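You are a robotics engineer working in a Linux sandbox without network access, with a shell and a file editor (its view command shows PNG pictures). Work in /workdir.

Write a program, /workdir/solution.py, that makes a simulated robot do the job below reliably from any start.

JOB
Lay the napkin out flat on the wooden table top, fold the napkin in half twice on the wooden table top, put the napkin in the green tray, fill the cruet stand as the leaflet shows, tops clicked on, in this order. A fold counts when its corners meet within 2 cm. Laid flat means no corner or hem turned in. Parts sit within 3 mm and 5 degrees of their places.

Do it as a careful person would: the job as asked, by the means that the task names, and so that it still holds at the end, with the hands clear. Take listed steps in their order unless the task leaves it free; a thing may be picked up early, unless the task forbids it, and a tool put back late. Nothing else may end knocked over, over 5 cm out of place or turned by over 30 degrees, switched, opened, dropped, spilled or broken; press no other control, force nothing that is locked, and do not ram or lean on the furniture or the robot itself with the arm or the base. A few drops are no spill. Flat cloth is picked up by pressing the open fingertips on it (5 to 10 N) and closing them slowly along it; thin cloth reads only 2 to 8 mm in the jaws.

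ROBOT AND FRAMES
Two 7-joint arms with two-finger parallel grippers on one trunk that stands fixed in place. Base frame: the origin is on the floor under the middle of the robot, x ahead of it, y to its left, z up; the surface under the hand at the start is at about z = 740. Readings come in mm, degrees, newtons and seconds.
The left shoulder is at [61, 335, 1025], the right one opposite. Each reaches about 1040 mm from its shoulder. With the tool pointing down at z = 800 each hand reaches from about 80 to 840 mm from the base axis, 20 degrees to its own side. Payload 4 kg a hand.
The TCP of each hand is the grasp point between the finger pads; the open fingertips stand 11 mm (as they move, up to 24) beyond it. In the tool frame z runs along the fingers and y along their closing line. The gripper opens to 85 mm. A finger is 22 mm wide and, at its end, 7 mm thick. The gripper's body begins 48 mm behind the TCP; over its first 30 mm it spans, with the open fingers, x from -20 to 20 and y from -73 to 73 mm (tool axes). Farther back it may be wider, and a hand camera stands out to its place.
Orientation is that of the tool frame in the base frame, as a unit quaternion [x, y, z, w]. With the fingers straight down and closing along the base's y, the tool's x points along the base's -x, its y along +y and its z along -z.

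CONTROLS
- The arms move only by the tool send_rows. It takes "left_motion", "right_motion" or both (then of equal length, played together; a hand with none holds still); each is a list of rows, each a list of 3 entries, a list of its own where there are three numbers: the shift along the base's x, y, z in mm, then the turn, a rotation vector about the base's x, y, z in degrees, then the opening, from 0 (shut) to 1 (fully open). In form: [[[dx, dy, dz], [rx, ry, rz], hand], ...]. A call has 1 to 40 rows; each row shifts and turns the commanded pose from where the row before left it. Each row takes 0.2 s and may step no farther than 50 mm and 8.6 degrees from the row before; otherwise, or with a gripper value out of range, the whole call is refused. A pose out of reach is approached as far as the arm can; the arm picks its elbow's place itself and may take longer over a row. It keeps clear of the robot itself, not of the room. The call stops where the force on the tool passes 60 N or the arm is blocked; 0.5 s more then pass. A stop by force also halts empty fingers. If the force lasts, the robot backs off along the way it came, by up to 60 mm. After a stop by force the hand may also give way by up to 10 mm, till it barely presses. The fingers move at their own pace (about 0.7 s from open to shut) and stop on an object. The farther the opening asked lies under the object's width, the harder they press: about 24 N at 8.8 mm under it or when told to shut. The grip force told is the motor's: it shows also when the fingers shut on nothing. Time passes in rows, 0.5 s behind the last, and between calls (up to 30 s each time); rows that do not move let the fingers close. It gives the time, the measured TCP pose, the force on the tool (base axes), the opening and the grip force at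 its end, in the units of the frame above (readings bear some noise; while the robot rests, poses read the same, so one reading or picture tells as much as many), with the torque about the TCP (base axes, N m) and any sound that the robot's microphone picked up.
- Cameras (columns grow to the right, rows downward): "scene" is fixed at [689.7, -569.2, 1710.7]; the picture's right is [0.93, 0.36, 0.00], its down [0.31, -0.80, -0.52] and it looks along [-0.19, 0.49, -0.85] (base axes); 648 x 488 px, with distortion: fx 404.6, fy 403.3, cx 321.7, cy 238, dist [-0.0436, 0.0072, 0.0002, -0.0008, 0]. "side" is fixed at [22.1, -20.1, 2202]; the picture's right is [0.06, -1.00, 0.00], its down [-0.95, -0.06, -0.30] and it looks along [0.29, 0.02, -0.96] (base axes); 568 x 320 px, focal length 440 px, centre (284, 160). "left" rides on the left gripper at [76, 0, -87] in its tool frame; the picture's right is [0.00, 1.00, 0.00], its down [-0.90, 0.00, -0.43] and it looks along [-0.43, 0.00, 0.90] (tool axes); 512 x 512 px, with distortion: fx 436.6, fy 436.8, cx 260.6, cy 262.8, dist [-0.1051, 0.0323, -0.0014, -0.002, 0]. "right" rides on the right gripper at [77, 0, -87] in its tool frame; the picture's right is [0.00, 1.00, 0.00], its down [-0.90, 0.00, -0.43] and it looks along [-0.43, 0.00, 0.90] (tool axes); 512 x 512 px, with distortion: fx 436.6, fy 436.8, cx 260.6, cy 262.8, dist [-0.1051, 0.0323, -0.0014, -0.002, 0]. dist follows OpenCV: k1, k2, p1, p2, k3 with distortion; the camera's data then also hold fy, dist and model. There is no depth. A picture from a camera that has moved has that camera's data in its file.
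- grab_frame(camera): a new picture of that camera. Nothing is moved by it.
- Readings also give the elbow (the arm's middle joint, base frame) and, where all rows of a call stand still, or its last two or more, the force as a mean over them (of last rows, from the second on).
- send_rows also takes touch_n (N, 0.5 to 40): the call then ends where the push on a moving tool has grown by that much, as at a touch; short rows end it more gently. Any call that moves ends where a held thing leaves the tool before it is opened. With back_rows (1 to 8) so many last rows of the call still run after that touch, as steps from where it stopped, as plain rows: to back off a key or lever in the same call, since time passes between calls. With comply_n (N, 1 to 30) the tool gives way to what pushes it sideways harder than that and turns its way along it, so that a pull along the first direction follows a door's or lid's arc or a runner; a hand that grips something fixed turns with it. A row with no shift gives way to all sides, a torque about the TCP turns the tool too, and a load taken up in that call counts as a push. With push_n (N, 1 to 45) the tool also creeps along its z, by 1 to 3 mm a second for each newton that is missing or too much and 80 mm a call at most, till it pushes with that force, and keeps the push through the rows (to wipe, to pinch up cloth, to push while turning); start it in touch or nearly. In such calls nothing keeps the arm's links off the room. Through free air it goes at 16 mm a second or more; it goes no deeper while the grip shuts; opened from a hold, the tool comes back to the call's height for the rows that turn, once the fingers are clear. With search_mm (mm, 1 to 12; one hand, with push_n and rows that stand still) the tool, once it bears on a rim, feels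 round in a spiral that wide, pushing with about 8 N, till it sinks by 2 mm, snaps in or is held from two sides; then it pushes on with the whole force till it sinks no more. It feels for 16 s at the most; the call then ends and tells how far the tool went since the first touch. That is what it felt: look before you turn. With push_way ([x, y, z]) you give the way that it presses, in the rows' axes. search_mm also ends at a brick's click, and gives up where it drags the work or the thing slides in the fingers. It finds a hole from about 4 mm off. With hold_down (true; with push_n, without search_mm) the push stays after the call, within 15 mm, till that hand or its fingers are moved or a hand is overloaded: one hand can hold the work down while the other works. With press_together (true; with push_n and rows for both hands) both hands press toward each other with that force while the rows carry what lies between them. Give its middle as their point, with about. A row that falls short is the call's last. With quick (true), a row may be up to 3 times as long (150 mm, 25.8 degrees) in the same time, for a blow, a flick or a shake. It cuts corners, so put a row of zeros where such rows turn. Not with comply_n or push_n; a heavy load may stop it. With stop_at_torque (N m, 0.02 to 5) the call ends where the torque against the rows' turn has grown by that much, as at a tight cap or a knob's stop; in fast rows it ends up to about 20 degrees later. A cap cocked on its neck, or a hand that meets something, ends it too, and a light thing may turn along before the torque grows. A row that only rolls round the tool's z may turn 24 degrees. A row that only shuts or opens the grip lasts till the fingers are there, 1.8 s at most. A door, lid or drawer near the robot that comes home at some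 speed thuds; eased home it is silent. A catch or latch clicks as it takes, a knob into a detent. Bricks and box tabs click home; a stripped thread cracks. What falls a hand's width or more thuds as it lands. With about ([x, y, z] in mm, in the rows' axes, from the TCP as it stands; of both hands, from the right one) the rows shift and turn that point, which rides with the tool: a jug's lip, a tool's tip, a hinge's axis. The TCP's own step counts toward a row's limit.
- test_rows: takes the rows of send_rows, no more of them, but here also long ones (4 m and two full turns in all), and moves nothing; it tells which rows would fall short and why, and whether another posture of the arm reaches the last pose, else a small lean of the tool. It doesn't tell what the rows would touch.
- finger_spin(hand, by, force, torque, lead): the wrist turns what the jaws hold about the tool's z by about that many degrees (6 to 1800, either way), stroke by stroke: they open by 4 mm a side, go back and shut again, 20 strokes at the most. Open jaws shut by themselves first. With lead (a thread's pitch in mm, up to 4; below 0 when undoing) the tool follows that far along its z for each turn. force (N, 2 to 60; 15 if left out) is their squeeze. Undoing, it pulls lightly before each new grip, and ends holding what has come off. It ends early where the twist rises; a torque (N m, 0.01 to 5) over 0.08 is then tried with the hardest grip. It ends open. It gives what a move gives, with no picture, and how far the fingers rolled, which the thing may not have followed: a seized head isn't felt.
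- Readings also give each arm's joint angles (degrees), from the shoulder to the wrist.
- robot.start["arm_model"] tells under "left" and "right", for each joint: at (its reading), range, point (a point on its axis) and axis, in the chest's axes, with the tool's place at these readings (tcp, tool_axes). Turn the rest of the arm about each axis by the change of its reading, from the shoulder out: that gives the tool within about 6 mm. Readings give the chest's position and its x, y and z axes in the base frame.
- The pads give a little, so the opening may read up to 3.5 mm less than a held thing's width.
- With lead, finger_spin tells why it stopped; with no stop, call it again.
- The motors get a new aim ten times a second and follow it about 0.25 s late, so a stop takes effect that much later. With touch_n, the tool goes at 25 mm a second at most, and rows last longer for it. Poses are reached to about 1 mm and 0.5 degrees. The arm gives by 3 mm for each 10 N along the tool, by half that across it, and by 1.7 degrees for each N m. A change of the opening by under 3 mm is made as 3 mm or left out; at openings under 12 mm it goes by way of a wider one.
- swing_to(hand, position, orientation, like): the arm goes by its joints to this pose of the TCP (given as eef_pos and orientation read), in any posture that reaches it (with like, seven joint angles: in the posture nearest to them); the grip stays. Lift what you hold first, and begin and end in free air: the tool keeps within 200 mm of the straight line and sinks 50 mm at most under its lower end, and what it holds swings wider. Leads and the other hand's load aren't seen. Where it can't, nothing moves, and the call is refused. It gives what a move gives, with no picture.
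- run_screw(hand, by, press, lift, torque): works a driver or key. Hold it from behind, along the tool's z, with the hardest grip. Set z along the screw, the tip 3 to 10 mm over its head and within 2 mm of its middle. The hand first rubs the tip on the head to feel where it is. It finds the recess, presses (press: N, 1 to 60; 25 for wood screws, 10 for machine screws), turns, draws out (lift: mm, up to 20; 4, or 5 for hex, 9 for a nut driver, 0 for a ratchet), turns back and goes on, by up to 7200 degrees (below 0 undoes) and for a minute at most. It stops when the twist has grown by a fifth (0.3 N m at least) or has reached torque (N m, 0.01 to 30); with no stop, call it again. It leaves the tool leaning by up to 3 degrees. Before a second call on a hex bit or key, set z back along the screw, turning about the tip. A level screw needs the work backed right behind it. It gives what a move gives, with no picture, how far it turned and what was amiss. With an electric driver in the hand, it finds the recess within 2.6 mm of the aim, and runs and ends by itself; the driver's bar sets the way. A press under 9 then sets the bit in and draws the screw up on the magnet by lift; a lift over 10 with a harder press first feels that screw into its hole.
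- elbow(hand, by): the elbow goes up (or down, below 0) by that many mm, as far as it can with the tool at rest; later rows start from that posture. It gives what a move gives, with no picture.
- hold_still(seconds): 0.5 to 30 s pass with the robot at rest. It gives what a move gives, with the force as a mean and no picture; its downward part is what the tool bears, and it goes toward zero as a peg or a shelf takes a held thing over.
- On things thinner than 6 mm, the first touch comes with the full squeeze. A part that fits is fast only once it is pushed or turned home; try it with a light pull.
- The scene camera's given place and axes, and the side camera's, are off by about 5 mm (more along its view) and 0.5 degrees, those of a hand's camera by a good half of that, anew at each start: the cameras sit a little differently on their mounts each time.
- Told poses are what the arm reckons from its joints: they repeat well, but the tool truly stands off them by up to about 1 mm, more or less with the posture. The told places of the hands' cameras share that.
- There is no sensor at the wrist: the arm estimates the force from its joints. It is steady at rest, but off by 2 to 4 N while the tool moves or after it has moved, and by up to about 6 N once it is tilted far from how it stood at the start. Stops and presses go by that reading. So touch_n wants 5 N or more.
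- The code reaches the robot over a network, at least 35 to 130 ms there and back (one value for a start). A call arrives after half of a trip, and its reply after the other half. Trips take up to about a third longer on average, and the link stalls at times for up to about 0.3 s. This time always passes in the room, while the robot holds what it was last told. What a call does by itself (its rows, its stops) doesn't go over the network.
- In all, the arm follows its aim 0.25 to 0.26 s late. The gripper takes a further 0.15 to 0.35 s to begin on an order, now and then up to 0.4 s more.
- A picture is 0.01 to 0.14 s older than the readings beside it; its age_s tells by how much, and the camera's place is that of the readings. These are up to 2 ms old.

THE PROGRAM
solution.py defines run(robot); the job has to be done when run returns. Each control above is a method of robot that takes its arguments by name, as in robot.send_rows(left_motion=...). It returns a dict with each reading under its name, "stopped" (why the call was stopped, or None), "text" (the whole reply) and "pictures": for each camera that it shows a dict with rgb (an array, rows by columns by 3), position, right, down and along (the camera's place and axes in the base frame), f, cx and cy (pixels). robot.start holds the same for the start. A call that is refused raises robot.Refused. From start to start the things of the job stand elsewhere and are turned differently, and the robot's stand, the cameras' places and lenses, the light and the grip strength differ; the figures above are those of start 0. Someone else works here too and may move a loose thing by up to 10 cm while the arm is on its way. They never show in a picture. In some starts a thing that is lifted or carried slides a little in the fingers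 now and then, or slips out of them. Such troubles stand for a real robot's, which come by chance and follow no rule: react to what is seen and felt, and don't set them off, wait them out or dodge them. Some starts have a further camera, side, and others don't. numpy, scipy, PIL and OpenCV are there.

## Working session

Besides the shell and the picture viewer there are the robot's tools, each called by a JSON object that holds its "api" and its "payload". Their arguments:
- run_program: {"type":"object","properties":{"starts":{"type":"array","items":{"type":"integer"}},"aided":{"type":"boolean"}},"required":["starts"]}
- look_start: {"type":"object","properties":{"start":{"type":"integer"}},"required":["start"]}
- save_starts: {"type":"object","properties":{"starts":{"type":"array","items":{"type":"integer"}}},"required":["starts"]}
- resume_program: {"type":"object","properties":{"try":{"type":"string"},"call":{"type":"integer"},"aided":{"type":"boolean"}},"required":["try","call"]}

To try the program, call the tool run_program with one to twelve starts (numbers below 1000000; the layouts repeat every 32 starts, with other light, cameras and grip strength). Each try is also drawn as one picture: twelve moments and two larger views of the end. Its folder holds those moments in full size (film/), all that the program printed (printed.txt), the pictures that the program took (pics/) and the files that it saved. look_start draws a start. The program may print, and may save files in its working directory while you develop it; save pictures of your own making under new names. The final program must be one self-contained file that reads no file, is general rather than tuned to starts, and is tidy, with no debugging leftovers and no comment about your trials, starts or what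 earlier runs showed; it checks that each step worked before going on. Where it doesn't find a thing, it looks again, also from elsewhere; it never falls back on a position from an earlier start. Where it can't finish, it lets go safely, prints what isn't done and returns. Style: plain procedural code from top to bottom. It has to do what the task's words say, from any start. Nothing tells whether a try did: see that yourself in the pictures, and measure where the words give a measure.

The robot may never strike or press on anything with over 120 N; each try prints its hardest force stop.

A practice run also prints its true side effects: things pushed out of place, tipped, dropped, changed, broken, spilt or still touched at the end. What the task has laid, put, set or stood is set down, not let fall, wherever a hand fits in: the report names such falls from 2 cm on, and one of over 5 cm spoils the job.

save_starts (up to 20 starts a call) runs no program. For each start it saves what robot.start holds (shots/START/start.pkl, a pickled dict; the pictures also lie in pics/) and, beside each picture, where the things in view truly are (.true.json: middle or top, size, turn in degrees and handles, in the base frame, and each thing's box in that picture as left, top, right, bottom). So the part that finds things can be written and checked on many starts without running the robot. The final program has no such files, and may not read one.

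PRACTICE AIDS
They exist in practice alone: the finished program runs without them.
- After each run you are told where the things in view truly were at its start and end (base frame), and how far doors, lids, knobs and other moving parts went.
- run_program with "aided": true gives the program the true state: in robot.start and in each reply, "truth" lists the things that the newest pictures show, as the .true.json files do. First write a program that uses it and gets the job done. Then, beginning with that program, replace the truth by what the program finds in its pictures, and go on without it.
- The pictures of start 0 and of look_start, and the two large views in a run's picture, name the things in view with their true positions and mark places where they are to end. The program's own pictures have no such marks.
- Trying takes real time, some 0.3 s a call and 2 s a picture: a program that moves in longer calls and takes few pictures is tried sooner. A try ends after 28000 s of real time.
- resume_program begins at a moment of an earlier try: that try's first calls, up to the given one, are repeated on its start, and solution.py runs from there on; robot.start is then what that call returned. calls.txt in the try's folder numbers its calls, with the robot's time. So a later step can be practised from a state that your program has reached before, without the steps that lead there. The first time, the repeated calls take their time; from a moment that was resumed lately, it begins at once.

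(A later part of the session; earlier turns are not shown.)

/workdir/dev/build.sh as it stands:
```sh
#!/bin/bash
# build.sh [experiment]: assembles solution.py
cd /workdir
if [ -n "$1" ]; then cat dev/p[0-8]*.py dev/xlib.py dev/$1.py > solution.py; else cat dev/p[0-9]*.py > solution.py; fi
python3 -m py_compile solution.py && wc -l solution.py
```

```bash
cd /workdir; cat dev/p7_napkin.py
```

```text
# ---------------------------------------------------------------- handling the napkin

SIDE = {"left": 1, "right": -1}
FINGERS = 24.0
# Where the fingers pinch a corner: along the hem between the hands, and in from it.
CORNER_PINCH = [37.0, 15.0]
PINCH_WIDTH = 44
# The corners of a fold have to lie closer together than this, as the outline shows them.
CORNERS_MEET = 18.0
# How the flap's hinge runs to the hem when the strip's end is stood up, and the least that the jaws read on two layers.
FLAP_ANGLE, TWO_LAYERS = 60.0, 1.4
MOST_PASSES, MOST_FOLDS = 20, 8


def near_edge():
    return state["board"]["foot"][0] + TABLE_MIDDLE[0] - TABLE_SIZE[0] / 2


def work_middle():
    """The middle of the free strip between the board, the tray, the leaflet and the table's near edge."""
    board, tray = state["board"]["foot"], state["tray"]
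    tray_side = tray["foot"][1] - TRAY[0] / np.sqrt(2) * np.cos(np.radians(abs(wrap(tray["yaw"], 90)) - 45))
    y = (board[1] + BOARD[1] / 2 + tray_side) / 2
    x = max(470.0, near_edge() + NAPKIN / 2 + 55)
    far_hem = np.array([(NAPKIN / 2 + 40, side * NAPKIN / 2, TABLE) for side in (1, -1)])
    while local(state["leaflet"], far_hem + [x, y, 0])[:, 0].max() > 0:
        x -= 4
    return np.array([x, y])


def see_napkin(place, z=TABLE + 1):
    """The whole napkin as the left camera sees it from above; it is searched for if it is not at the place."""
    if distance(position("right"), REST["right"]) > 5:
        rest("right")
    elsewhere = [work_middle() + offset for offset in ((0, 0), (0, 300), (0, -200))]
    for _ in range(7):
        picture = view_from("left", place - [45, 0], 520, 0.0)
        shape = napkin_shape([picture], place, z)
        if shape is None:
            place = elsewhere[0]
            elsewhere = elsewhere[1:] + [place]
            continue
        shape["picture"] = picture
        middle = (shape["outline"].min(0) + shape["outline"].max(0)) / 2
        around = np.c_[shape["outline"], 0 * shape["outline"][:, 0] + z][:, None] + np.mgrid[-9:10:18, -9:10:18, :1].reshape(3, -1).T
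        if distance(middle, place) < 25 or distance(middle, place) < 90 and sample(picture["clear"], project(picture, around)).min() > 0.5:
            return shape
        place = middle
    raise Unfinished("the napkin was not found")


def tip_pose(hand, tip, yaw, pitch=0.0, roll=0.0, fingers=FINGERS):
    """The pose with the fingertips' lowest edge at a point, leaning as much more as the arm's reach asks."""
    way = outward = direction(bearing(hand, tip))
    if abs(direction(yaw) @ outward) > 0.6 and tip[2] < TABLE + 40:
        way = direction(yaw)
    elif tip[0] < 420 and tip[2] > TABLE + 120 and distance(tip, SHOULDER[hand]) < 520:
        way = direction(0)
    for more in sorted(range(-48, 49, 2), key=abs) + [0]:
        axes = tool_axes(yaw, direction(yaw) * pitch + direction(yaw + 90) * roll + way * more)
        point = tip - axes[:, 2] * fingers + UP * 11 * abs(axes[2, 0])
        if wrist_in_range(hand, point, axes):
            break
    return point, axes


def pair_at(middle, z, angle, span, turns, fingers=FINGERS, lag=0.0):
    """Poses of both hands, `span` apart on a line that runs toward the left one; turns are (yaw off the line, pitch, roll).

    The right hand keeps `lag` nearer to the cloth's free end: lower while it hangs, behind once it lies.
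    """
    lower = np.clip(z - TABLE - 6, 0, lag)
    offsets = {"left": np.zeros(3), "right": -at_height(direction(angle - 90) * (lag - lower), lower)}
    return {hand: tip_pose(hand, at_height(middle + direction(angle) * SIDE[hand] * span / 2, z) + offsets[hand],
                           angle + turns[hand][0], *turns[hand][1:], fingers=fingers) for hand in turns}


def gap_between(poses, width):
    balls = hand_balls(width)
    left, right = (poses[hand][0] + balls[:, :3] @ poses[hand][1].T for hand in HANDS)
    return float((np.linalg.norm(left[:, None] - right, axis=2) - balls[:, 3] - balls[:, 3:]).min())


def strain(hand, pose, width):
    """How awkward a pose is for an arm: its lean, its wrist's turn and how near it comes to things."""
    yaw, lean = yaw_and_lean(pose[1])
    swing = abs(wrap(yaw - bearing(hand, pose[0])))
    return (np.linalg.norm(lean) / 12 + max(swing - 130, 0) ** 2 / 150 + max(5 - hand_room([pose], width), 0)
            + 50 * (not wrist_in_range(hand, *pose)))


def plan_pair(stages, span, yaws, width, roll=0.0):
    """The least awkward turns for both hands through stages (middle, z, angle), the first of them on the cloth, and their cost."""
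    options = {hand: [] for hand in HANDS}
    for hand in HANDS:
        for yaw in yaws[hand]:
            for pitch in range(-24, 25, 6):
                turns = (yaw, pitch, roll * np.sin(np.radians(yaw + 90)))
                poses = [pair_at(*stage, span, {hand: turns})[hand] for stage in stages]
                askew = abs(poses[0][1][2, 1]) * 57 - abs(roll)
                cost = np.mean([strain(hand, pose, width * (pose is poses[0])) for pose in poses]) + abs(askew)
                options[hand].append((cost, turns, poses))
    plans = [(left[0] + right[0] + max(38 - min(gap_between(dict(zip(HANDS, poses)), width) for poses in zip(left[2], right[2])), 0) / 4,
              {"left": left[1], "right": right[1]}) for left in options["left"] for right in options["right"]]
    return min(plans, key=lambda plan: plan[0])


def come_over(poses, width, height):
    """Brings the hands to a height over poses, round each other and the things. False if the arms cannot get there."""
    over = {hand: (point + UP * height, axes) for hand, (point, axes) in poses.items()}
    ways = []
    for hand in poses:
        state["grip"][hand] = width
        raise_elbow(hand)
    for level, aside in ((0, 0), (910, 0), (910, 70), (910, 150), (980, 150), (980, 240)):
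        stops = [{hand: eased(hand, at_height(point + [0, SIDE[hand] * aside, 0], max(point[2], level)), axes)
                  for hand, (point, axes) in ends.items()}
                 for ends in ({hand: (position(hand), orientation(hand)) for hand in poses}, over)]
        paths = route(stops + [over], 42)
        room = min(hand_room(path, width) for path in paths.values())
        if len(poses) == 2:
            room = min(room, *(gap_between(dict(zip(paths, both)), width) - 30 for both in zip(*paths.values())))
        ways.append((-min(room, 12) // 3, len(ways), paths))
    for _, _, paths in sorted(ways):
        if in_reach({hand: paths[hand] + [poses[hand]] for hand in poses}):
            return not follow(paths)
    return False


def holding(hands=HANDS):
    return all(opening(hand) > 0.7 for hand in hands)


def clear_off(hands=HANDS):
    """Opens the fingers a little and lifts them off the cloth."""
    set_grip(hands, [12, 24])
    follow(path_to({hand: eased(hand, position(hand) + UP * 90, orientation(hand)) for hand in hands}, 25))


def slide_fingers(ways, widths, force):
    """Takes pressed fingers through openings while each hand moves its way by half of the change, so one finger stays put."""
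    start = state["grip"][next(iter(ways))]
    steps = np.abs(np.diff([start, *widths])) / 2
    state["grip"].update({hand: float(widths[-1]) for hand in ways})
    send({f"{hand}_motion": [[[*(way * step).tolist(), 0.0], [0.0, 0.0, 0.0], float(width) / FULL_OPENING]
                             for step, width in zip(steps, widths)] for hand, way in ways.items()}, push_n=force)


def pinch_up(poses, width, way=np.zeros(2), force=8):
    """Presses the open fingertips on the cloth under them and closes them along it."""
    hands = list(poses)
    follow(path_to({hand: (point - axes[:, 2] * 6, axes) for hand, (point, axes) in poses.items()}, 8), touch_n=12)
    set_grip(hands, [width] * (force - 1), push_n=force)
    slide_fingers({hand: way for hand in hands}, np.linspace(width, 0, 6)[1:], force - 1)
    shift(hands, UP * 12, 10)


def pinch(poses, width, way=np.zeros(2)):
    """Pinches the cloth at the poses. True if each hand then holds it; if not, all have let go."""
    if not come_over(poses, width, 50):
        return False
    pinch_up(poses, width, way)
    held = holding(poses)
    if not held:
        clear_off(list(poses))
    return held


def lay_down(start, end, floor, hang, angle, span, turns, lag=0.0):
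    """Lowers hanging cloth along a curve that brushes its hem back on the table and keeps it drawn out behind the hands."""
    shares = np.linspace(0, 1, int(distance(start, end) / 13))
    heights = floor + 6 + hang * (1 - shares ** 1.6) + 24 * np.maximum(1 - shares / 0.2, 0) ** 2
    stops = [pair_at(start + (end - start) * share, z, angle, span, turns, lag=lag) for share, z in zip(shares, heights)]
    follow(route(stops[:1], 20))
    if follow(route(stops[1:])):
        follow(route(stops[-1:], 15), touch_n=15)


def plain_spots(shape):
    """Places on the napkin where both fingertips land on cloth, with room for the hand."""
    cells = shape["cells"][shape["depth"] >= min(26, 0.7 * shape["depth"].max())][::7]
    room = room_at(np.c_[cells, np.zeros(len(cells)) + TABLE + 10], ["tray"])
    return cells[room >= min(50, room.max())]


def outermost_spots(shape):
    spots = plain_spots(shape)
    return np.unique(spots[np.argmax(spots @ direction(np.arange(0, 360, 30)), axis=0)], axis=0)


def fetch_napkin(shape, aside=0.0):
    """Lifts the napkin by one end off whatever it lies on and lays it lengthwise in the free strip."""
    middle, ways = work_middle() + [0, aside], []
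    for spot in outermost_spots(shape):
        in_tray = np.abs(local(state["tray"], at_height(spot, 0))[:2]).max() < TRAY[0] / 2
        tip = at_height(spot, floor_at(spot) + 5 * in_tray)
        outward = distance(spot, shape["cells"].mean(0)) / 20 + state["random"].normal()
        ways += [(strain(hand, tip_pose(hand, tip, yaw), 44) + (hand == "right") + abs(yaw) / 200 - outward, hand, tip, yaw)
                 for hand in HANDS for yaw in range(-90, 91, 30)]
    _, hand, tip, yaw = min(ways, key=lambda way: way[0])
    state["dropped"] = []
    if hand == "right":
        rest("left")
    if pinch({hand: tip_pose(hand, tip, yaw)}, 44):
        turns, start, end = {hand: (0.0, 0.0, 0.0)}, middle + [165, 0], np.array([max(middle[0] - 180, 290), middle[1]])
        lifted = tip[:2] + (shape["cells"].mean(0) - tip[:2]) * 0.6
        follow(route([{hand: tip_pose(hand, at_height(lifted, TABLE + 370), yaw)}, pair_at(start, TABLE + 370, 0, 0, turns)], 35))
        lay_down(start, end, TABLE + 6, 345, 0, 0, turns)
        clear_off([hand])


def corner_hold(corner, hem):
    along, inward = corner["hems"][hem], corner["hems"][1 - hem]
    return {"point": corner["point"] + along * CORNER_PINCH[0] + inward * CORNER_PINCH[1], "along": along, "inward": inward,
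            "corner": corner}


def known_corners(shape):
    """The napkin's own corners in view. One that a hand has just set down is crumpled, but known from before."""
    corners = true_corners(shape)
    for place, earlier in state["dropped"]:
        corner = min(corners, key=lambda corner: distance(corner["point"], place), default=None)
        if corner and distance(corner["point"], place) < 32 and earlier["score"] > corner["score"]:
            corner.update(red=earlier["red"], score=max(corner["score"], earlier["score"] - 0.08))
    return sorted((corner for corner in corners if corner["score"] > 0.27), key=lambda corner: -corner["score"])[:5]


def ways_to_hold(shape):
    """Pairs of places to lift the napkin by, with their worth: best are two of its corners that share a hem."""
    corners, spots = known_corners(shape), [{"point": spot} for spot in outermost_spots(shape)]
    ways = [(distance(first["point"], second["point"]) / 900, first, second) for index, first in enumerate(spots) for second in spots[:index]]
    for index, first in enumerate(corners):
        for spot in spots:
            hem = int(np.argmax(first["hems"] @ (spot["point"] - first["point"])))
            ways.append((first["score"] - 0.3 + first["hems"][hem] @ (spot["point"] - first["point"]) / 800, corner_hold(first, hem), spot))
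        for second in corners[:index]:
            between = second["point"] - first["point"]
            for mine, its in ((0, 1), (1, 0), (0, 0), (1, 1)):
                stripes_fit = first["red"][mine] == second["red"][its] and first["red"][1 - mine] != second["red"][1 - its]
                facing = (first["hems"][mine] - second["hems"][its]) @ unit(between) / 2
                straight = facing > 0.93 and np.linalg.norm(between) > 255
                if np.linalg.norm(between) < NAPKIN + 12 and (stripes_fit or straight):
                    worth = first["score"] + second["score"] + (0.3 + open_share(shape) ** 2) * facing + 0.2 * (mine != its) - 0.4 * (not stripes_fit) - 0.3
                    ways.append((worth, corner_hold(first, mine), corner_hold(second, its)))
    return [way for way in ways if distance(way[1]["point"], way[2]["point"]) > 135]


def plan_spreading(left, right):
    """How the hands pinch at two places and which way they then draw the napkin out, and the cost of it."""
    between = left["point"] - right["point"]
    plan = {"middle": (left["point"] + right["point"]) / 2, "angle": heading(between), "span": np.linalg.norm(between), "off": {},
            "holds": {"left": left, "right": right}}
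    yaws, bulk = {}, 0.0
    for hand, hold in zip(HANDS, (left, right)):
        along = hold.get("along", -SIDE[hand] * unit(between))
        swing = wrap(heading(along) + SIDE[hand] * 90 - bearing(hand, hold["point"]))
        plan["off"][hand] = np.clip(swing, -135, 135) - swing
        yaws[hand] = [bearing(hand, hold["point"]) + np.clip(swing, -135, 135) - plan["angle"]]
        bulk += hold.get("inward", np.zeros(2)) @ direction(heading(along) + SIDE[hand] * 90)
    plan["way"] = 1 if bulk < -0.5 else -1
    plan["z"] = max(floor_at(left["point"]), floor_at(right["point"]))
    cost, plan["turns"] = plan_pair([(plan["middle"], plan["z"], plan["angle"])], plan["span"], yaws, PINCH_WIDTH)
    crossed = max(abs(wrap(plan["angle"] - 90)) - 95, 0)
    return cost + sum(map(abs, plan["off"].values())) / 12 + crossed / 8 + 2 * (plan["way"] < 0), plan


def choose_holds(shape, boldness):
    """The best plan to spread the napkin, or None; the bolder, the more of a chance the lesser ones get."""
    ways = [(worth + boldness * state["random"].normal(), first, second) for worth, first, second in ways_to_hold(shape)]
    plans = []
    for worth, first, second in sorted(ways, key=lambda way: -way[0])[:24]:
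        for holds in ((first, second), (second, first)):
            if holds[0]["point"][1] > holds[1]["point"][1] - 90 and all(cost > -worth for cost, _ in plans):
                cost, plan = plan_spreading(*holds)
                plans += [(cost / 15 - worth, plan)] * int(cost < 14)
    return min(plans, key=lambda entry: entry[0])[1] if plans else None


def spread(plan):
    """Lifts the napkin by two places, draws it taut and lays it down again. False if the hands found no hold."""
    span, turns, way = plan["span"], plan["turns"], plan["way"]
    if not pinch(pair_at(plan["middle"], plan["z"], plan["angle"], span, turns), PINCH_WIDTH):
        return False
    (x, y), angle = work_middle(), 90 + wrap(plan["angle"] - 90)
    end = x + NAPKIN / 2 - CORNER_PINCH[1] if way > 0 else max(near_edge() + 34, 245)
    start = max(end - 390, 235) if way > 0 else min(end + 390, x + NAPKIN / 2 + 5)
    start, end = np.array([start, y]), np.array([end, y])
    level = {hand: np.array([plan["off"][hand] - 90, 0.0, 0.0]) for hand in HANDS}
    stops = [pair_at(plan["middle"], TABLE + 110, angle, span - 12, turns)]
    for share in (0.25, 0.5, 0.75, 1.0):
        blend = {hand: level[hand] + (1 - share) * (turns[hand] + np.array([plan["angle"] - angle, 0, 0]) - level[hand]) for hand in HANDS}
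        stops.append(pair_at(plan["middle"] + ([x, y] - plan["middle"]) * share, TABLE + min(110 + 330 * share, 335),
                             angle + (90 - angle) * share, min(span - 12, span + (205 - span) * share), blend))
    follow(route(stops, 35))
    tips = [position(hand) + orientation(hand)[:, 2] * FINGERS for hand in HANDS]
    wide = np.arange(3.0, (276 - distance(*tips)) / 2, 3.0)
    if len(wide) and holding():
        follow({hand: [(position(hand) + [0, SIDE[hand] * step, 0], orientation(hand)) for step in wide] for hand in HANDS}, touch_n=6)
    span = distance(*(position(hand) + orientation(hand)[:, 2] * FINGERS for hand in HANDS)) - 4
    lay_down(start, end, TABLE, 284, 90, span, level)
    if span < 255:
        set_grip(HANDS, [0] * 4, push_n=4)
        slide_fingers({hand: np.array([0.0, SIDE[hand]]) for hand in HANDS}, [13, 28, *[PINCH_WIDTH] * 3], 4)
    clear_off()
    state["dropped"] = [(end + [way * CORNER_PINCH[1], SIDE[hand] * (span / 2 + 40)], hold["corner"])
                        for hand, hold in plan["holds"].items() if "corner" in hold]
    return True


def both_ways(stages, span, yaws, width, roll=0.0):
    """The better of the two ways to share out the ends of a line: its cost, stages and turns."""
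    plans = []
    for flip in (0, 180):
        turned = [(middle, z, angle + flip) for middle, z, angle in stages]
        crossed = max(abs(wrap(turned[0][2] - 90)) - 95, 0)
        if crossed < 45:
            cost, turns = plan_pair(turned, span, dict.fromkeys(HANDS, yaws), width, roll * (1 - flip / 90))
            plans.append((cost + crossed / 8, turned, turns))
    return min(plans, key=lambda plan: plan[0])


def smooth(shape, corners):
    """Draws ridges out of the spread napkin with the open fingertips of both hands, wherever it lies too narrow."""
    pulls = 0
    for first, second, third, fourth in (corners, np.roll(corners, -1, axis=0)):
        for share in (0.18, 0.82):
            ends = [shape["outline"][np.argmin(np.linalg.norm(shape["outline"] - a - (b - a) * share, axis=1))]
                    for a, b in ((fourth, third), (first, second))]
            width, middle = distance(*ends), np.mean(ends, axis=0)
            if width > NAPKIN - 7:
                continue
            _, ((_, _, angle),), turns = both_ways([(middle, TABLE, heading(ends[0] - ends[1]))], width - 64, (0, 180), FULL_OPENING)
            over, on = (pair_at(middle, TABLE + up, angle, width - 2 * inset, turns, fingertip_reach(FULL_OPENING))
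                        for up, inset in ((20, 32), (4, 12)))
            if come_over(over, FULL_OPENING, 25):
                follow(route([over, on], 10))
                set_grip(HANDS, [FULL_OPENING] * 4, push_n=5)
                step = at_height(direction(angle), 0) * (NAPKIN + 4 - width) / 10
                follow({hand: [(position(hand) + SIDE[hand] * step * count, orientation(hand)) for count in range(1, 6)] for hand in HANDS}, push_n=4)
                shift(HANDS, UP * 45, 25)
                pulls += 1
    return pulls


def on_free_wood(shape):
    line = np.c_[shape["outline"], np.zeros(len(shape["outline"])) + TABLE]
    return board_distance(line[:, :2]).min() > -1 and room_at(line).min() > -3


def lay_flat():
    """Works on the napkin until it lies flat on the wood: it is smoothed while that helps, and else spread anew."""
    state["dropped"] = []
    before = misses = passes = 0
    while passes < MOST_PASSES:
        shape = see_napkin(work_middle())
        corners, sides, stray = as_rectangle(shape)
        share = open_share(shape)
        if before + 0.015 < share < 0.975 and sides.min() > NAPKIN - 60 and stray < 30 and smooth(shape, corners):
            before = share
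            continue
        if share > 0.955 and nothing_turned_in(shape) and on_free_wood(shape):
            return shape
        before, passes = 0, passes + 1
        plan = misses < 2 and choose_holds(shape, 0.04 * min(passes - 1, 4) + 0.12 * misses)
        if plan:
            misses = 0 if spread(plan) else misses + 1
        else:
            fetch_napkin(shape)
            misses = 0
    raise Unfinished("the napkin could not be laid flat")


def folded_to(shape, length, width):
    """Whether the napkin's outline has the size that even layers give."""
    _, sides, stray = as_rectangle(shape)
    excess = np.sort(sides) - [width, width, length, length]
    return stray < 15 and excess.min() > -16 and excess.max() < 14


def corners_meet(shape):
    """Whether the twice folded napkin has its corners together. Those that lie apart jut from the outline as steps."""
    corners = as_rectangle(shape)[0]
    line = shape["outline"][np.linalg.norm(shape["outline"] - corners[0], axis=1) < 60]
    steps = line[np.argmax(line @ direction(heading(corners[0] - corners[2]) + np.array([-31, 31])), axis=0)] if len(line) else corners[:2]
    return folded_to(shape, NAPKIN / 2, NAPKIN / 2) and distance(*steps) < CORNERS_MEET


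def leaning(hand, tip, yaw, lean):
    """The pose with the fingertips at a point and as much of a lean as the arm's reach allows."""
    for share in np.linspace(1, 0, 13):
        axes = tool_axes(yaw, lean * share)
        if wrist_in_range(hand, tip - axes[:, 2] * FINGERS, axes):
            return tip - axes[:, 2] * FINGERS, axes
    return tip_pose(hand, tip, yaw)


def fingertips(hand):
    return position(hand) + orientation(hand)[:, 2] * FINGERS


def fold_first(shape):
    """Lifts the flat napkin by its midline and lays it down toward the left, so that the halves lie on each other.

    The left hand keeps hold of the crease's far end. Returns the strip's corners and that hand's pitch on the cloth, or None.
    """
    middle, corners = work_middle(), as_rectangle(shape)[0]
    far, near = (hem_middle(shape["picture"], *corners[pair]) for pair in ([1, 2], [3, 0]))
    centre, span, angle = (far + near) / 2, distance(far, near) - 32, heading(far - near)
    start, end = middle - [0, 145], middle + [0, 120]
    stages = [(centre, TABLE, angle), (start, TABLE + 165, 0), (end, TABLE, 0)]
    _, turns = plan_pair(stages, span, {"left": (0,), "right": (0, 180)}, 38)
    if not pinch(pair_at(*stages[0], span, turns), 38):
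        return None
    pitch = yaw_and_lean(orientation("left"))[1] @ direction(angle)
    follow(route([pair_at(centre - [0, 30], TABLE + 170, angle, span, turns)], 20))
    lay_down(start, end, TABLE, 135, 0, span * 1.02, turns)
    clear_off(["right"])
    move("right", *tip_pose("right", at_height(middle - [60, 130], TABLE + 200), 0))
    strip = napkin_shape([view_from("right", middle - [70, 40], 470, 0.0)], middle + [0, 60])
    if strip and holding(["left"]):
        strip["outline"] = strip["outline"][np.linalg.norm(strip["outline"] - fingertips("left")[:2], axis=1) > 45]
        corners, sides, _ = as_rectangle(strip)
        if np.abs(sides - [NAPKIN, NAPKIN / 2] * 2).max() < 14:
            return corners, pitch
    clear_off(["left"])
    return None


def take_loose_corners(angle, pitch):
    """The left hand stands the strip's far end up as a flap, and the right hand takes both of its loose corners by their faces."""
    hinge, outward, held = direction(angle + 180 - FLAP_ANGLE), direction(angle + 90 - FLAP_ANGLE), fingertips("left")[:2]
    yaw, height = angle - FLAP_ANGLE, 97.0
    foot = held - outward * height
    stops = [{"left": leaning("left", at_height(foot + outward * height * direction(90 * share)[0], TABLE + 6 + height * direction(90 * share)[1]),
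                              angle - FLAP_ANGLE * share, -hinge * (FLAP_ANGLE + pitch) * share)} for share in (1 / 3, 2 / 3, 1)]
    flap = stops[-1]["left"][1] @ turn([0, -pitch, 0])
    point, axes = leaning("right", at_height(foot, TABLE + 6 + height) + flap @ [-10, -8, 122], yaw, hinge * 25)
    state["grip"]["right"] = 60
    if travel("right", *eased("right", point - axes[:, 2] * 70 + UP * 40, axes)):
        return False
    follow(route(stops, 15))
    for deeper in (0, 8):
        follow(route([{"right": (point + axes[:, 2] * depth, axes)} for depth in (-50, deeper)], 15))
        set_grip(["right"], [40, 20, 10, 0, 0])
        if opening("right") > TWO_LAYERS:
            return True
        set_grip(["right"], [60])
    return False


def fold_second(corners, pitch):
    """Carries the strip's far end over to its near end, along a line that neither drags the lower half nor rolls the crease."""
    angle = heading(corners[1] - corners[0])
    along, across = direction(angle), direction(angle + 90)
    if take_loose_corners(angle, pitch):
        span = np.linalg.norm(fingertips("left") - fingertips("right")) - 2
        stops = []
        for far, z, yaw, outward, back in ((150, 138, -90, 58, 0), (90, 78, -130, 50, 18), (29, 17, -165, 38, 35), (14, 11, -170, 35, 35)):
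            right = at_height(corners[0] + along * far + across * 23, TABLE + z)
            stops.append({"left": leaning("left", right + at_height(across * span - along * 3, 0), angle + yaw, -across * outward),
                          "right": leaning("right", right, angle - 90, along * back + across * outward / 6)})
        follow(route(stops, 16))
    set_grip(HANDS, [8, 14])
    follow(path_to({hand: (position(hand) - orientation(hand)[:, 2] * 35, orientation(hand)) for hand in HANDS}, 10))
    clear_off()
    return see_napkin(corners[0] + (along + across) * NAPKIN / 4)


def locate_tray():
    """Fixes the tray's place from above; it is looked for from farther off if it is not where it was."""
    for away, reach in ((490, 30), (600, 150), (660, 150)):
        near = state["tray"]["foot"][:2]
        tray = find_patch([view_from("left", near, away, 0.0)], "tray", TRAY, TABLE + TRAY[2] - 2, near, reach, range(-45, 45, 5))
        if tray["score"] > 0.45:
            state["tray"] = tray
            return
    raise Unfinished("the tray was not found")


def put_in_tray(shape):
    """Takes the folded napkin by its far crease, turns that toward the tray and draws it in over the rim, low so that no layer drops."""
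    tray, corners = state["tray"], as_rectangle(shape)[0]
    facing, square = heading(corners[2] - corners[1]) - 90, 90 + wrap(tray["yaw"], 90)
    ahead, hold = direction(square), corners[1:3].mean(0) - direction(facing) * 15
    if not pinch({"left": tip_pose("left", at_height(hold, TABLE), facing, -12)}, 38):
        return see_napkin(corners.mean(0))
    first, last = hold - direction(facing) * 65, tray["foot"][:2] - ahead * 235
    stops = [(first + (last - first) * np.sqrt(share) + direction(yaw) * 65, 18, yaw)
             for share in np.linspace(1 / 6, 1, 6) for yaw in [facing + (square - facing) * share]]
    stops += [(tray["foot"][:2] + ahead * far, z, square) for far, z in ((-135, 62), (-50, 62), (10, 35), (66, 14))]
    follow(route([{"left": tip_pose("left", at_height(place, TABLE + z), yaw, -12)} for place, z, yaw in stops], 14))
    clear_off(["left"])
    return see_napkin(tray["foot"][:2], TABLE + 9)


def in_tray(shape):
    line = np.c_[shape["outline"], np.zeros(len(shape["outline"]))]
    return np.abs(local(state["tray"], line)[:, :2]).max() < TRAY[0] / 2 - 6


def uncover_stand():
    """Takes the napkin off the stand, if it lies on it."""
    for _ in range(3):
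        shape = see_napkin(work_middle() - [0, 60])
        if "stand" in state:
            top = state["stand"]["foot"] + np.mgrid[-55:56:5, -55:56:5, 26:27].reshape(3, -1).T @ turn([0, 0, -state["stand"]["yaw"]])
            if sample(softened(shape["picture"], "red", 1.0), project(shape["picture"], top)).mean() < 0.04:
                return
        fetch_napkin(shape, 70)
        rest("left")
        survey(["stand"])


def do_napkin():
    """A fold whose corners do not meet is shaken out and made anew."""
    for _ in range(MOST_FOLDS):
        strip = fold_first(lay_flat())
        if not strip:
            continue
        shape = fold_second(*strip)
        for _ in range(3):
            if corners_meet(shape):
                locate_tray()
                shape = put_in_tray(see_napkin(shape["cells"].mean(0)))
                if in_tray(shape) and corners_meet(shape):
                    return
    raise Unfinished("the napkin could not be folded neatly and put in the tray")
```

```bash
cd /workdir; cat dev/p0_core.py; cat dev/labbase.py; cat dev/lab.sh; cat dev/xlib.py
```

```text
import cv2
import numpy as np
from scipy import ndimage, optimize
from scipy.spatial.transform import Rotation

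# All lengths are in mm and all angles in degrees, in the base frame.
HANDS = ("left", "right")
SHOULDER = {"left": np.array([61.0, 335.0, 1025.0]), "right": np.array([61.0, -335.0, 1025.0])}
UP = np.array([0.0, 0.0, 1.0])
FULL_OPENING = 85.0
CAMERA_IN_TOOL = np.array([76.5, 0.0, -87.0])
CAMERA_PITCH = 25.4
UPPER_ARM, FOREARM, TOOL_LENGTH = 420.8, 314.3, 310.0
ARM_REACH = (258.0, 716.0)

# What the program knows: the robot, its last reply, the grips asked for and all that was seen.
state = {}


class Unfinished(Exception):
    """A step of the job could not be done."""


class Lost(Exception):
    """The hand missed a thing, or no longer has it."""


# ---------------------------------------------------------------- geometry

def unit(vector):
    vector = np.asarray(vector, float)
    return vector / max(np.linalg.norm(vector), 1e-9)


def heading(vector):
    return np.degrees(np.arctan2(vector[1], vector[0]))


def direction(angle):
    return np.array([np.cos(np.radians(angle)), np.sin(np.radians(angle))])


def wrap(angle, period=360.0):
    return (angle + period / 2) % period - period / 2


def at_height(xy, z):
    return np.array([xy[0], xy[1], z], float)


def distance(a, b):
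    return float(np.linalg.norm(np.asarray(a)[:2] - np.asarray(b)[:2]))


def turn(rotation_vector):
    return Rotation.from_rotvec(rotation_vector, degrees=True).as_matrix()


def turn_between(first, second):
    return Rotation.from_matrix(second @ first.T).as_rotvec(degrees=True)


def tool_axes(yaw, lean=(0.0, 0.0)):
    """Fingers down with the camera on the side `yaw`, then tipped so that they point along `lean`."""
    return turn([lean[1], -lean[0], 0.0]) @ turn([0.0, 0.0, yaw]) @ np.diag([1.0, -1.0, -1.0])


def yaw_and_lean(axes):
    lean = unit(axes[:2, 2]) * np.degrees(np.arccos(np.clip(-axes[2, 2], -1, 1)))
    return heading(turn([-lean[1], lean[0], 0.0]) @ axes[:, 0]), lean


def bearing(hand, point):
    """The yaw at which the wrist is in the middle of its range."""
    return heading(np.asarray(point)[:2] - SHOULDER[hand][:2])


def arm_shape(hand, point, axes):
    """The wrist's distance from the shoulder, and how far the upper arm leans out with the elbow at its highest."""
    wrist = point - TOOL_LENGTH * axes[:, 2] - SHOULDER[hand]
    reach = np.linalg.norm(wrist)
    spread = np.arccos(min((UPPER_ARM ** 2 + reach ** 2 - FOREARM ** 2) / (2 * UPPER_ARM * reach), 1.0))
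    return reach, np.degrees(np.arccos(wrist[2] / reach) - spread)


def wrist_in_range(hand, point, axes, slack=0.0):
    """The upper arm has to stay leaning out: upright, it lets the shoulder wind round to its end stop."""
    reach, leaning = arm_shape(hand, point, axes)
    return ARM_REACH[0] - slack < reach < ARM_REACH[1] + slack and leaning > 10 - slack / 2


def comfortable(hand, point, axes):
    """Whether a pose lies well within the arm's range."""
    return wrist_in_range(hand, point, axes) and abs(wrap(yaw_and_lean(axes)[0] - bearing(hand, point))) <= 135


def eased(hand, point, axes):
    """The pose with the fingers leaning as much farther out or in as the arm's reach asks."""
    outward = direction(bearing(hand, point))
    for angle in sorted(range(-45, 60, 3), key=abs):
        leaning = turn([outward[1] * angle, -outward[0] * angle, 0.0]) @ axes
        if wrist_in_range(hand, point, leaning):
            return point, leaning
    return point, axes


# ---------------------------------------------------------------- motion

def reading(hand, name):
    return np.array(state["reply"][f"{hand}_{name}"], float)


def position(hand):
    return reading(hand, "eef_pos")


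def orientation(hand):
    return Rotation.from_quat(reading(hand, "orientation")).as_matrix()


def opening(hand):
    return float(reading(hand, "opening"))


def wound_yaw(hand):
    """The hand's yaw, with the full turn that its last joint stands in."""
    model = state["robot"].start["arm_model"][hand]
    sense = -np.sign(np.dot(model["axis"][6], model["tool_axes"][2]))
    rough = sense * reading(hand, "joint angles")[6] + bearing(hand, position(hand))
    return rough + wrap(yaw_and_lean(orientation(hand))[0] - rough)


def posture(hand, point, axes):
    """A pose as six numbers that can be blended without passing the wrist's end stop."""
    yaw, lean = yaw_and_lean(axes)
    return np.r_[point, bearing(hand, point) + wrap(yaw - bearing(hand, point)), lean]


def route(stops, speed=45.0, origin=None):
    """Poses along straight lines through stops {hand: (point, axes)}, from an origin or from where the hands are."""
    here = {hand: posture(hand, *origin[hand]) if origin else
            np.r_[position(hand), wound_yaw(hand), yaw_and_lean(orientation(hand))[1]] for hand in stops[0]}
    paths = {hand: [] for hand in here}
    turn_rate = min(8.0, speed / 3 + 1)
    for stop in stops:
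        steps = {hand: posture(hand, *pose) - here[hand] for hand, pose in stop.items()}
        count = int(max(max(np.linalg.norm(step[:3]) / speed, np.linalg.norm(step[3:]) / turn_rate)
                        for step in steps.values())) + 1
        for hand, step in steps.items():
            values = here[hand] + np.outer(np.arange(1, count + 1) / count, step)
            paths[hand] += [(value[:3], tool_axes(value[3], value[4:])) for value in values]
            here[hand] = values[-1]
    return paths


def path_to(goals, speed=45.0):
    return route([goals], speed)


def rows_along(paths):
    motions = {}
    for hand, path in paths.items():
        poses = [(position(hand), orientation(hand))] + list(path)
        motions[f"{hand}_motion"] = [
            [(b[0] - a[0]).tolist(), turn_between(a[1], b[1]).tolist(), state["grip"][hand] / FULL_OPENING]
            for a, b in zip(poses, poses[1:])]
    return motions


def send(motions, **options):
    """Plays rows of any number; returns why they were stopped, or None."""
    for first in range(0, len(next(iter(motions.values()))), 40):
        part = {name: rows[first:first + 40] for name, rows in motions.items()}
        state["reply"] = state["robot"].send_rows(**part, **options)
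        state["clicks"] += any(line.startswith("heard") and "snap" in line for line in state["reply"]["text"].splitlines())
        if state["reply"]["stopped"]:
            break
    return state["reply"]["stopped"]


def follow(paths, **options):
    return send(rows_along(paths), **options)


def move(hand, point, axes=None, speed=45.0, **options):
    axes = orientation(hand) if axes is None else axes
    return follow(path_to({hand: (np.asarray(point, float), axes)}, speed), **options)


def shift(hands, step, speed=45.0, **options):
    return follow(path_to({hand: (position(hand) + step, orientation(hand)) for hand in hands}, speed), **options)


def stands_at(hand, point, axes):
    return np.linalg.norm(position(hand) - point) < 4 and np.linalg.norm(turn_between(orientation(hand), axes)) < 3


def raise_elbow(hand, droop=45.0):
    """Brings the elbow back up where it has sunk to one side."""
    highest = SHOULDER[hand][2] + UPPER_ARM * np.cos(np.radians(arm_shape(hand, position(hand), orientation(hand))[1]))
    if highest - reading(hand, "elbow")[2] > droop:
        state["reply"] = state["robot"].elbow(hand=hand, by=float(highest - reading(hand, "elbow")[2]))


def in_reach(paths):
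    sparse = {hand: path[::-(len(path) // 40 + 1)][::-1] for hand, path in paths.items()}
    motions = rows_along(sparse)
    return "fall short" not in state["robot"].test_rows(**motions)["text"]


def set_grip(hands, widths, **options):
    """Takes the fingers through the given openings while the hands stand still."""
    still = [0.0, 0.0, 0.0]
    rows = [[still, still, float(width) / FULL_OPENING] for width in widths]
    state["grip"].update({hand: float(widths[-1]) for hand in hands})
    return send({f"{hand}_motion": rows for hand in hands}, **options)


def fingertip_reach(width):
    """How far the fingertips stand beyond the TCP at an opening."""
    return float(np.interp(width, [0, 20, 35, 50, 65, 75, 85], [24.4, 24.2, 23.3, 21.5, 18.5, 15.4, 11.0]))


# ---------------------------------------------------------------- cameras

def project(picture, points):
    """Pixel places of points."""
    offset = np.asarray(points, float) - picture["position"]
    depth = np.maximum(offset @ picture["along"], 1.0)
    x = np.clip(offset @ picture["right"] / depth, -1.2, 1.2)
    y = np.clip(offset @ picture["down"] / depth, -1.2, 1.2)
    k1, k2, p1, p2, k3 = picture.get("dist", np.zeros(5))
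    r = x * x + y * y
    scale = 1 + r * (k1 + r * (k2 + r * k3))
    return np.stack([picture["cx"] + picture["f"] * (x * scale + 2 * p1 * x * y + p2 * (r + 2 * x * x)),
                     picture["cy"] + picture.get("fy", picture["f"]) * (y * scale + p1 * (r + 2 * y * y) + 2 * p2 * x * y)], -1)


def sight_lines(picture, pixels):
    """Unit vectors from the camera through pixels."""
    matrix = np.array([[picture["f"], 0, picture["cx"]], [0, picture.get("fy", picture["f"]), picture["cy"]], [0, 0, 1]])
    flat = cv2.undistortPoints(np.asarray(pixels, float).reshape(-1, 1, 2), matrix,
                               np.asarray(picture.get("dist", np.zeros(5)), float)).reshape(-1, 2)
    lines = np.outer(flat[:, 0], picture["right"]) + np.outer(flat[:, 1], picture["down"]) + picture["along"]
    return lines / np.linalg.norm(lines, axis=1, keepdims=True)


def on_level(picture, pixels, z):
    """Where the sight lines through pixels meet the level z."""
    lines = sight_lines(picture, pixels)
    return picture["position"] + lines * ((z - picture["position"][2]) / lines[:, 2:])


def looking_down(camera_point, yaw=0.0, lean=(0.0, 0.0)):
    """The hand's pose that puts its camera at a point, looking down but for `lean`."""
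    axes = turn([lean[1], -lean[0], 0.0]) @ tool_axes(yaw, direction(yaw) * CAMERA_PITCH)
    return camera_point - axes @ CAMERA_IN_TOOL, axes
FIX={128:[(475,-275,0),(421,302,-1),(702,-42,0)],130:[(425,-425,0),(332,219,0),(657,-259,-2)],133:[(475,-325,0),(379,282,-3),(690,-160,3)],134:[(475,-375,0),(388,253,11),(712,-111,-7)],136:[(525,-325,0),(442,267,-5),(719,-80,0)],138:[(425,-375,0),(328,274,8),(649,-172,2)],140:[(525,-275,0),(417,305,-6),(710,-58,0)],142:[(475,-375,0),(385,245,-17),(693,-130,-2)],149:[(525,-325,0),(458,308,2),(764,-84,12)],152:[(575,-425,0),(472,190,0),(776,-175,-1)],155:[(425,-425,0),(353,199,-6),(638,-195,-4)]}
PLY={134: [3, 2, 1, 0], 136: [3, 2, 1, 0], 138: [3, 2, 1, 0], 149: [3, 2, 1, 0]}
def own():
    return np.array(true_of('napkin')[0]['own_corners'])
def tips(tag,cams=('scene',)):
    for c in cams: X['tag']=tag+'-'+c; state['robot'].grab_frame(camera=c)
    if not true_of('napkin'): return log('  TIP',tag,'unseen')
    C=own(); out=[]
    for h in HANDS:
        A=orientation(h); t=position(h)+A[:,2]*FINGERS; k=X.setdefault('k'+h,int(np.argmin(np.linalg.norm(C-t,axis=1))))
        o=A[:,1]*np.sign(A[:,1]@(t-position(HANDS[h=='left']))); f=np.cross(o,UP)*SIDE[h]; d=C[k]-t
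        out.append(f"{h[0]}{k} out {d@o:.0f} fwd {d@f:.0f} up {d[2]:.0f} z{t[2]-740:.0f} o{opening(h)} |")
    log('  TIP',tag,X['file'][:4],*out)
def ply(tag,cams=('scene',)):
    for c in cams: X['tag']=tag+'-'+c; state['robot'].grab_frame(camera=c)
    if not true_of('napkin'): return log('  PLY',tag,'unseen')
    C=own()[X['ply']]; m=C[1]*[1,1,0]+[0,0,740]
    log('  PLY',tag,X['file'][:4],'B',m[:2].round(),*(f"{n}{(c-m).round().astype(int).tolist()}".replace(' ','') for n,c in zip('ABCD',C)),'max',round(max(distance(a,b) for a in C for b in C)),[opening(h) for h in HANDS])
def run(robot):
    resumed(robot,*FIX[START]); state['dropped']=[]; X['ply']=PLY.get(START); guarded(job)
    print(''.join(l for l in open('log.txt') if not l.startswith('    ')))

def strip():
    c=as_rectangle(S:=see_napkin(work_middle()+[0,60]))[0]; closed,loose=(hem_middle(S['picture'],*c[p]) for p in([2,3],[0,1])); ply('strip')
    return closed,loose,unit(closed-loose),heading(closed-loose),np.array([work_middle()[0],c.mean(0)[1]])
def xp(hand,tip,yaw,pitch,width,force=8,away=0):
    pose=tip_pose(hand,at_height(tip,TABLE),yaw,-pitch,fingers=fingertip_reach(width)+.7)
    if come_over({hand:(pose[0]-pose[1][:,2]*40+at_height(direction(yaw)*away,0),pose[1])},width,15):
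        move(hand,pose[0]-pose[1][:,2]*18,pose[1],speed=15); ply('over',(hand,)); pinch_up({hand:pose},width,force=force); ply('pinched',(hand,))
    else: log('  no way')
def finish(left,right,turns,middle,lag=0,hang=135):
    centre,span,angle=(left+right)/2,distance(left,right),heading(left-right); start,end=middle-[165,0],middle+[110,0]
    follow(route([pair_at(centre,TABLE+60,angle,span,turns,lag=lag),pair_at(centre-[30,0],TABLE+170,angle,span,turns,lag=lag)],20))
    follow(route([pair_at(start,TABLE+170,90,span*1.015,turns,lag=lag)],25)); ply('hang2',('right','scene'))
    lay_down(start,end,TABLE,hang,90,span*1.015,turns,lag=lag); ply('laid2',('right',))
    clear_off(); s=see_napkin(middle+[35,0]); ply('FOLDED'); return s
def snap(tag,cams=('scene','left','right')):
    for c in cams: X['tag']=tag+'-'+c; state['robot'].grab_frame(camera=c)
    if not true_of('napkin'): return log('  AT',tag,'unseen')
    log('  AT',tag,X['file'][:4],*(f"{n}{(c-[0,0,740]).round().astype(int).tolist()}".replace(' ','') for n,c in zip('ABCD',own()[X['ply']])),*(f"{h[0]}{(position(h)+orientation(h)[:,2]*24-[0,0,740]).round().astype(int).tolist()}o{opening(h)}".replace(' ','') for h in HANDS),f"gap {gap_between({h:(position(h),orientation(h)) for h in HANDS},20):.0f} c{X['calls']}")
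def cs(a): return direction(a)
def tip(h): return position(h)+orientation(h)[:,2]*24
def at_tip(p,yaw,lean): A=tool_axes(yaw,lean); return np.asarray(p,float)-A[:,2]*24,A
def intool(h,k):
    return ((own()[X['ply']][k]-tip(h))@orientation(h)).round().tolist()
def hook(name,f):
    g=globals()[name]
    def h(*a,**k): f('pre',*a); r=g(*a,**k); f('post',*a); return r
    globals()[name]=h
#!/bin/bash
# lab.sh START 'python body of job()'
cd /workdir; (cat dev/labbase.py; echo "START=$1"; echo "def job():"; echo "$2" | sed 's/^/    /') > dev/x7.py; dev/build.sh x7


import time, json, traceback
LOG=open('log.txt','w'); JL=open('joints.txt','w')
np.set_printoptions(suppress=True,linewidth=170,precision=1)
def log(*a):
    print(*a,file=LOG,flush=True)
X={'n':0,'calls':0,'truth':{},'tag':''}
class Spy:
    def __init__(s,robot): s.r=robot; s.start=robot.start; s.Refused=robot.Refused
    def __getattr__(s,name):
        def call(**k):
            r=getattr(s.r,name)(**k); X['calls']+=1
            if 'right_eef_pos' in r: print(X['calls'],name,r['clock'],*(f"{h[0]} {np.round(r[h+'_eef_pos'])} {np.round(r[h+'_joint angles'])}" for h in HANDS),file=JL,flush=True)
            if name=='grab_frame':
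                X['n']+=1; h=k['camera']; p=r['pictures'][h]; f=f"x{X['n']:03d}_{X['tag']}"; X['file']=f
                cv2.imwrite(f+'.png',p['rgb'][:,:,::-1]); d={a:(v.tolist() if hasattr(v,'tolist') else v) for a,v in p.items() if a!='rgb'}
                if h in HANDS: d.update(hand=h,tcp=position(h).tolist(),axes=orientation(h).tolist(),opening=opening(h))
                d['truth']=X['last']=r.get('truth') or []; json.dump(d,open(f+'.json','w'))
            elif name=='send_rows':
                hs=[h for h in HANDS if h+'_motion' in k]; o={a:v for a,v in k.items() if 'motion' not in a}
                extra=[l for l in r['text'].split('\n') if l.startswith(('heard','the right tool','the left tool')) or 'short' in l]
                if o or r['stopped'] or extra or X.get('all') or (len(k[hs[0]+'_motion'])==1 and not any(k[hs[0]+'_motion'][0][0])):
                    log(f"    c{X['calls']} t{r['clock']:.0f}",*(f"{h[0]}{np.array(r[h+'_eef_pos'])} F{np.array(r[h+'_contact_force']).round()} o{r[h+'_opening']}" for h in hs),o or '',(r['stopped'] or '').split(':',1)[-1][:46],[e[:130] for e in extra] or '',reading(hs[0],'joint angles').round() if 'short' in r['text'] else '')
            elif name=='test_rows' and 'fall short' in r['text']: log('    test:',r['text'][:170].replace('\n',' ').replace('(1 is at the shoulder)',''),reading([h for h in HANDS if h+'_motion' in k][0],'joint angles').round())
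            elif name=='elbow': log('    elbow',reading(k['hand'],'joint angles').round(),'->',np.round(r[k['hand']+'_joint angles']))
            return r
        return call
def true_of(name):
    return [t for t in X.get('last',[]) if t['name']=={'pourer':'pourer','top':'shaker top'}.get(KINDS.get(name),{'stand':'cruet stand'}.get(name,name))]
def short(a):
    if isinstance(a,dict): return a.get('name','{}')
    if isinstance(a,(float,np.floating)): return f'{a:.0f}'
    return a if isinstance(a,(str,int,bool)) else ''
def trace(name,after=None):
    f=globals()[name]
    def g(*a,**k):
        old=X['tag']; X['tag']=(name+'-'+str(short(a[0]) if a else '')).replace(' ','-').strip('-')
        if not after: log(f"{name} {' '.join(str(short(x)) for x in a)} c{X['calls']} t{state['reply']['clock']:.0f}")
        try: r=f(*a,**k)
        except Lost: log('  LOST in',name); raise
        finally: X['tag']=old
        if after: after(r,*a)
        return r
    g.__name__=name; globals()[name]=g
def a_locate(r,name,yaw):
    s=state[name]; c=s['foot']+s['axis']*height_of(name)/2; T=true_of(name); t=min(T,key=lambda t:distance(t['centre'],c)) if T else None
    log('  locate',name,X['file'][:4],c.round(),f"tilt {tilt_of(s['axis']):.0f} to {heading(s['axis']):.0f} s{s['score']:.2f}",*(('err',c-t['centre'],'tilt',t['tilt']) if t else ()))
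def a_stand(r,yaw,*a):
    s=state['stand']; T=true_of('stand')
    log('  stand',X['file'][:4],s['foot'].round(),f"s{s['score']:.2f}",*(('err',s['foot']+13*UP-T[0]['centre'],round(wrap(s['yaw']-T[0]['yaw'],90),1)) if T else ()))
    if not a and state['placed']:
        n=state['placed'][-1]; c=seat_of(n)+UP*height_of(n)/2; T=true_of(n)
        if T: t=min(T,key=lambda t:distance(t['centre'],c)); log('  PLACED',n,'true-seat',t['centre']-c,'tilt',t['tilt'])
def a_take(r,name,up): log('  took',name,*(('foot',r['foot'],'pitch',round(np.degrees(np.arctan2(r['axis'][0],-r['axis'][2]))),'gf',state['reply']['right_gripper_force']) if r else ('NONE',)))
def xinit(robot):
    state.update(robot=Spy(robot),reply=robot.start,cameras={},placed=[],clicks=0,random=np.random.default_rng(0),grip={h:(85.0 if robot.start[h+'_opening']>80 else 0.0 if robot.start[h+'_opening']<9 else robot.start[h+'_opening']) for h in HANDS})
    for n in('survey','set_aside','lay_ready','recover','mount','park_stand','fit_in','press_home','first_look'): trace(n)
    trace('locate',a_locate); trace('locate_stand',a_stand); trace('take',a_take); trace('sits_in_place',lambda r,n:log('  sits',n,r)); before('let_go',lambda:'held' in state and 'stand' in state and log('  depth',round(foot_height(state['held'])-seat_of(state['held']['name'])[2],1))); X['t0']=time.time()
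def guarded(f,*a):
    try: f(*a); log('DONE',f.__name__,f"t{state['reply']['clock']:.0f} real {time.time()-X['t0']:.0f}"); return True
    except Unfinished as e: log('UNFINISHED',f.__name__,e)
    except Exception: log('CRASH',traceback.format_exc()[-900:])

def plan_png(shape,tag,marks=()):
    p=shape['picture']; o=np.arange(-200,200,1.0); mid=(shape['outline'].min(0)+shape['outline'].max(0))/2; P=np.stack(np.meshgrid(mid[0]-o,mid[1]-o,[741.],indexing='ij'),-1)[:,:,0]
    im=cv2.remap(p['rgb'][:,:,::-1].copy(),project(p,P).astype(np.float32),None,cv2.INTER_CUBIC); px=lambda q:(int(round(mid[1]-q[1]+200)),int(round(mid[0]-q[0]+200)))
    for q in shape['outline'][::5]: cv2.circle(im,px(q),0,(255,255,0),-1)
    for i,q in enumerate(shape['truth'].get('own_corners',[])): cv2.putText(im,str(i),px(q),0,0.45,(255,0,0),2); cv2.circle(im,px(q),2,(255,0,0),-1)
    for a,b,col in marks: cv2.line(im,px(a),px(b),col,2)
    cv2.putText(im,tag,(4,392),0,0.6,(0,255,255),2); cv2.imwrite(shape['file'],im)
def a_see(shape,*a):
    T=true_of('napkin'); t=shape['truth']=T[0] if T else {}; c,sides,stray=as_rectangle(shape); shape['file']='n'+X['file'][1:4]+'.png'; X['shape']=shape
    C=np.array(t.get('own_corners',np.zeros((4,3)))); d=lambda i,j:round(distance(C[i],C[j])); D=sorted(d(i,j) for i in range(4) for j in range(i))
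    shape['tag']=f"{t.get('lies_open')} "+(f"gap {D[-1]}" if D[-1]<60 else f"gaps {D[0]},{D[1]}" if D[1]<60 else '')+f" st{stray:.0f}"; plan_png(shape,shape['tag'])
    log('  SEE',shape['file'],shape['tag'],'sides',sides.round(),'z',C[:,2]-740,'top',t.get('top_z'),'mid',c.mean(0).round())
def a_pinch(r,poses,width,*a):
    log('  pinch',width,*(f"{h[0]} yaw {yaw_and_lean(p[1])[0]:.0f} lean {np.linalg.norm(yaw_and_lean(p[1])[1]):.0f} o{opening(h)}" for h,p in poses.items()))
    if 'shape' in X: plan_png(X['shape'],X['shape']['tag'],[((p[0]+p[1][:,2]*24-p[1][:,1]*width/2),(p[0]+p[1][:,2]*24+p[1][:,1]*width/2),(0,255,0) if h=='left' else (255,0,255)) for h,p in poses.items()])
def a_corners(r,*a): log('  corners',*(f"{k['score']:.2f}{k['red']}:{np.argmin(D)}/{D.min():.0f}".replace(', ','') for k in r[:5] for D in [np.linalg.norm(np.array(X['shape']['truth'].get('own_corners',np.zeros((4,3))))[:,:2]-k['point'],axis=1)]))
def a_lay(r,start,end,floor,hang,angle,span,turns,lag=0):
    log('  laid',start.round(),end.round(),f'span {span:.0f}',*(f"{h[0]} o{opening(h)} err {np.linalg.norm(position(h)-pair_at(end,floor+6,angle,span,turns)[h][0]):.0f}" for h in turns))
    pass
def napkin_traces():
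    for n in('spread','smooth','fetch_napkin','fold_first','fold_second','put_in_tray','uncover_stand'): trace(n)
    trace('see_napkin',a_see); trace('pinch_up',a_pinch); trace('known_corners',a_corners); trace('lay_down',a_lay); trace('corners_meet',a_meet)
    trace('choose_holds',lambda r,*a:log('  holds',r and ''.join('C' if 'corner' in h else 'a' for h in r['holds'].values())+f" span {r['span']:.0f} way {r['way']} angle {r['angle']:.0f}"))
    trace('locate_tray',lambda r:log('  tray',state['tray']))
def a_meet(r,shape):
    c=as_rectangle(shape)[0]; L=shape['outline'][np.linalg.norm(shape['outline']-c[0],axis=1)<60]; o=heading(c[0]-c[2])
    log('  MEET',bool(r),shape['tag'],[round(distance(*L[np.argmax(L@direction(o+np.array([-a,a])),axis=0)])) for a in (27,31,35)] if len(L) else '',(np.array(shape['truth'].get('own_corners',np.zeros((4,3))))-[0,0,740]).astype(int).tolist())

def resumed(robot,board,tray,leaflet):
    r=robot.hold_still(seconds=0.5); robot.start.update({k:v for k,v in r.items() if k not in robot.start})
    robot.start.setdefault('arm_model',{'left':{'axis':[[0,0,-1]]*7,'tool_axes':[[0,0,-1]]*3},'right':{'axis':[[0,0,1]]*7,'tool_axes':[[0,0,-1]]*3}})
    xinit(robot); napkin_traces(); state['reply']=r
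    for k,v in (('board',board),('tray',tray),('leaflet',leaflet)): state[k]={'foot':np.array([v[0],v[1],740.]),'yaw':v[2]}
def peek(tag,cams=('scene',)):
    for c in cams: X['tag']=tag+'-'+c; state['robot'].grab_frame(camera=c)
    T=true_of('napkin')
    if T: C=np.array(T[0]['own_corners']); log('  PEEK',tag,X['file'][:4],(C-[0,0,740]).astype(int).tolist(),'top',T[0]['top_z'],[opening(h) for h in HANDS])
def before(name,f):
    g=globals()[name]; globals()[name]=lambda *a,**k:(f(),g(*a,**k))[1]
def after(name,f):
    g=globals()[name]; globals()[name]=lambda *a,**k:(g(*a,**k),f())[0]
```

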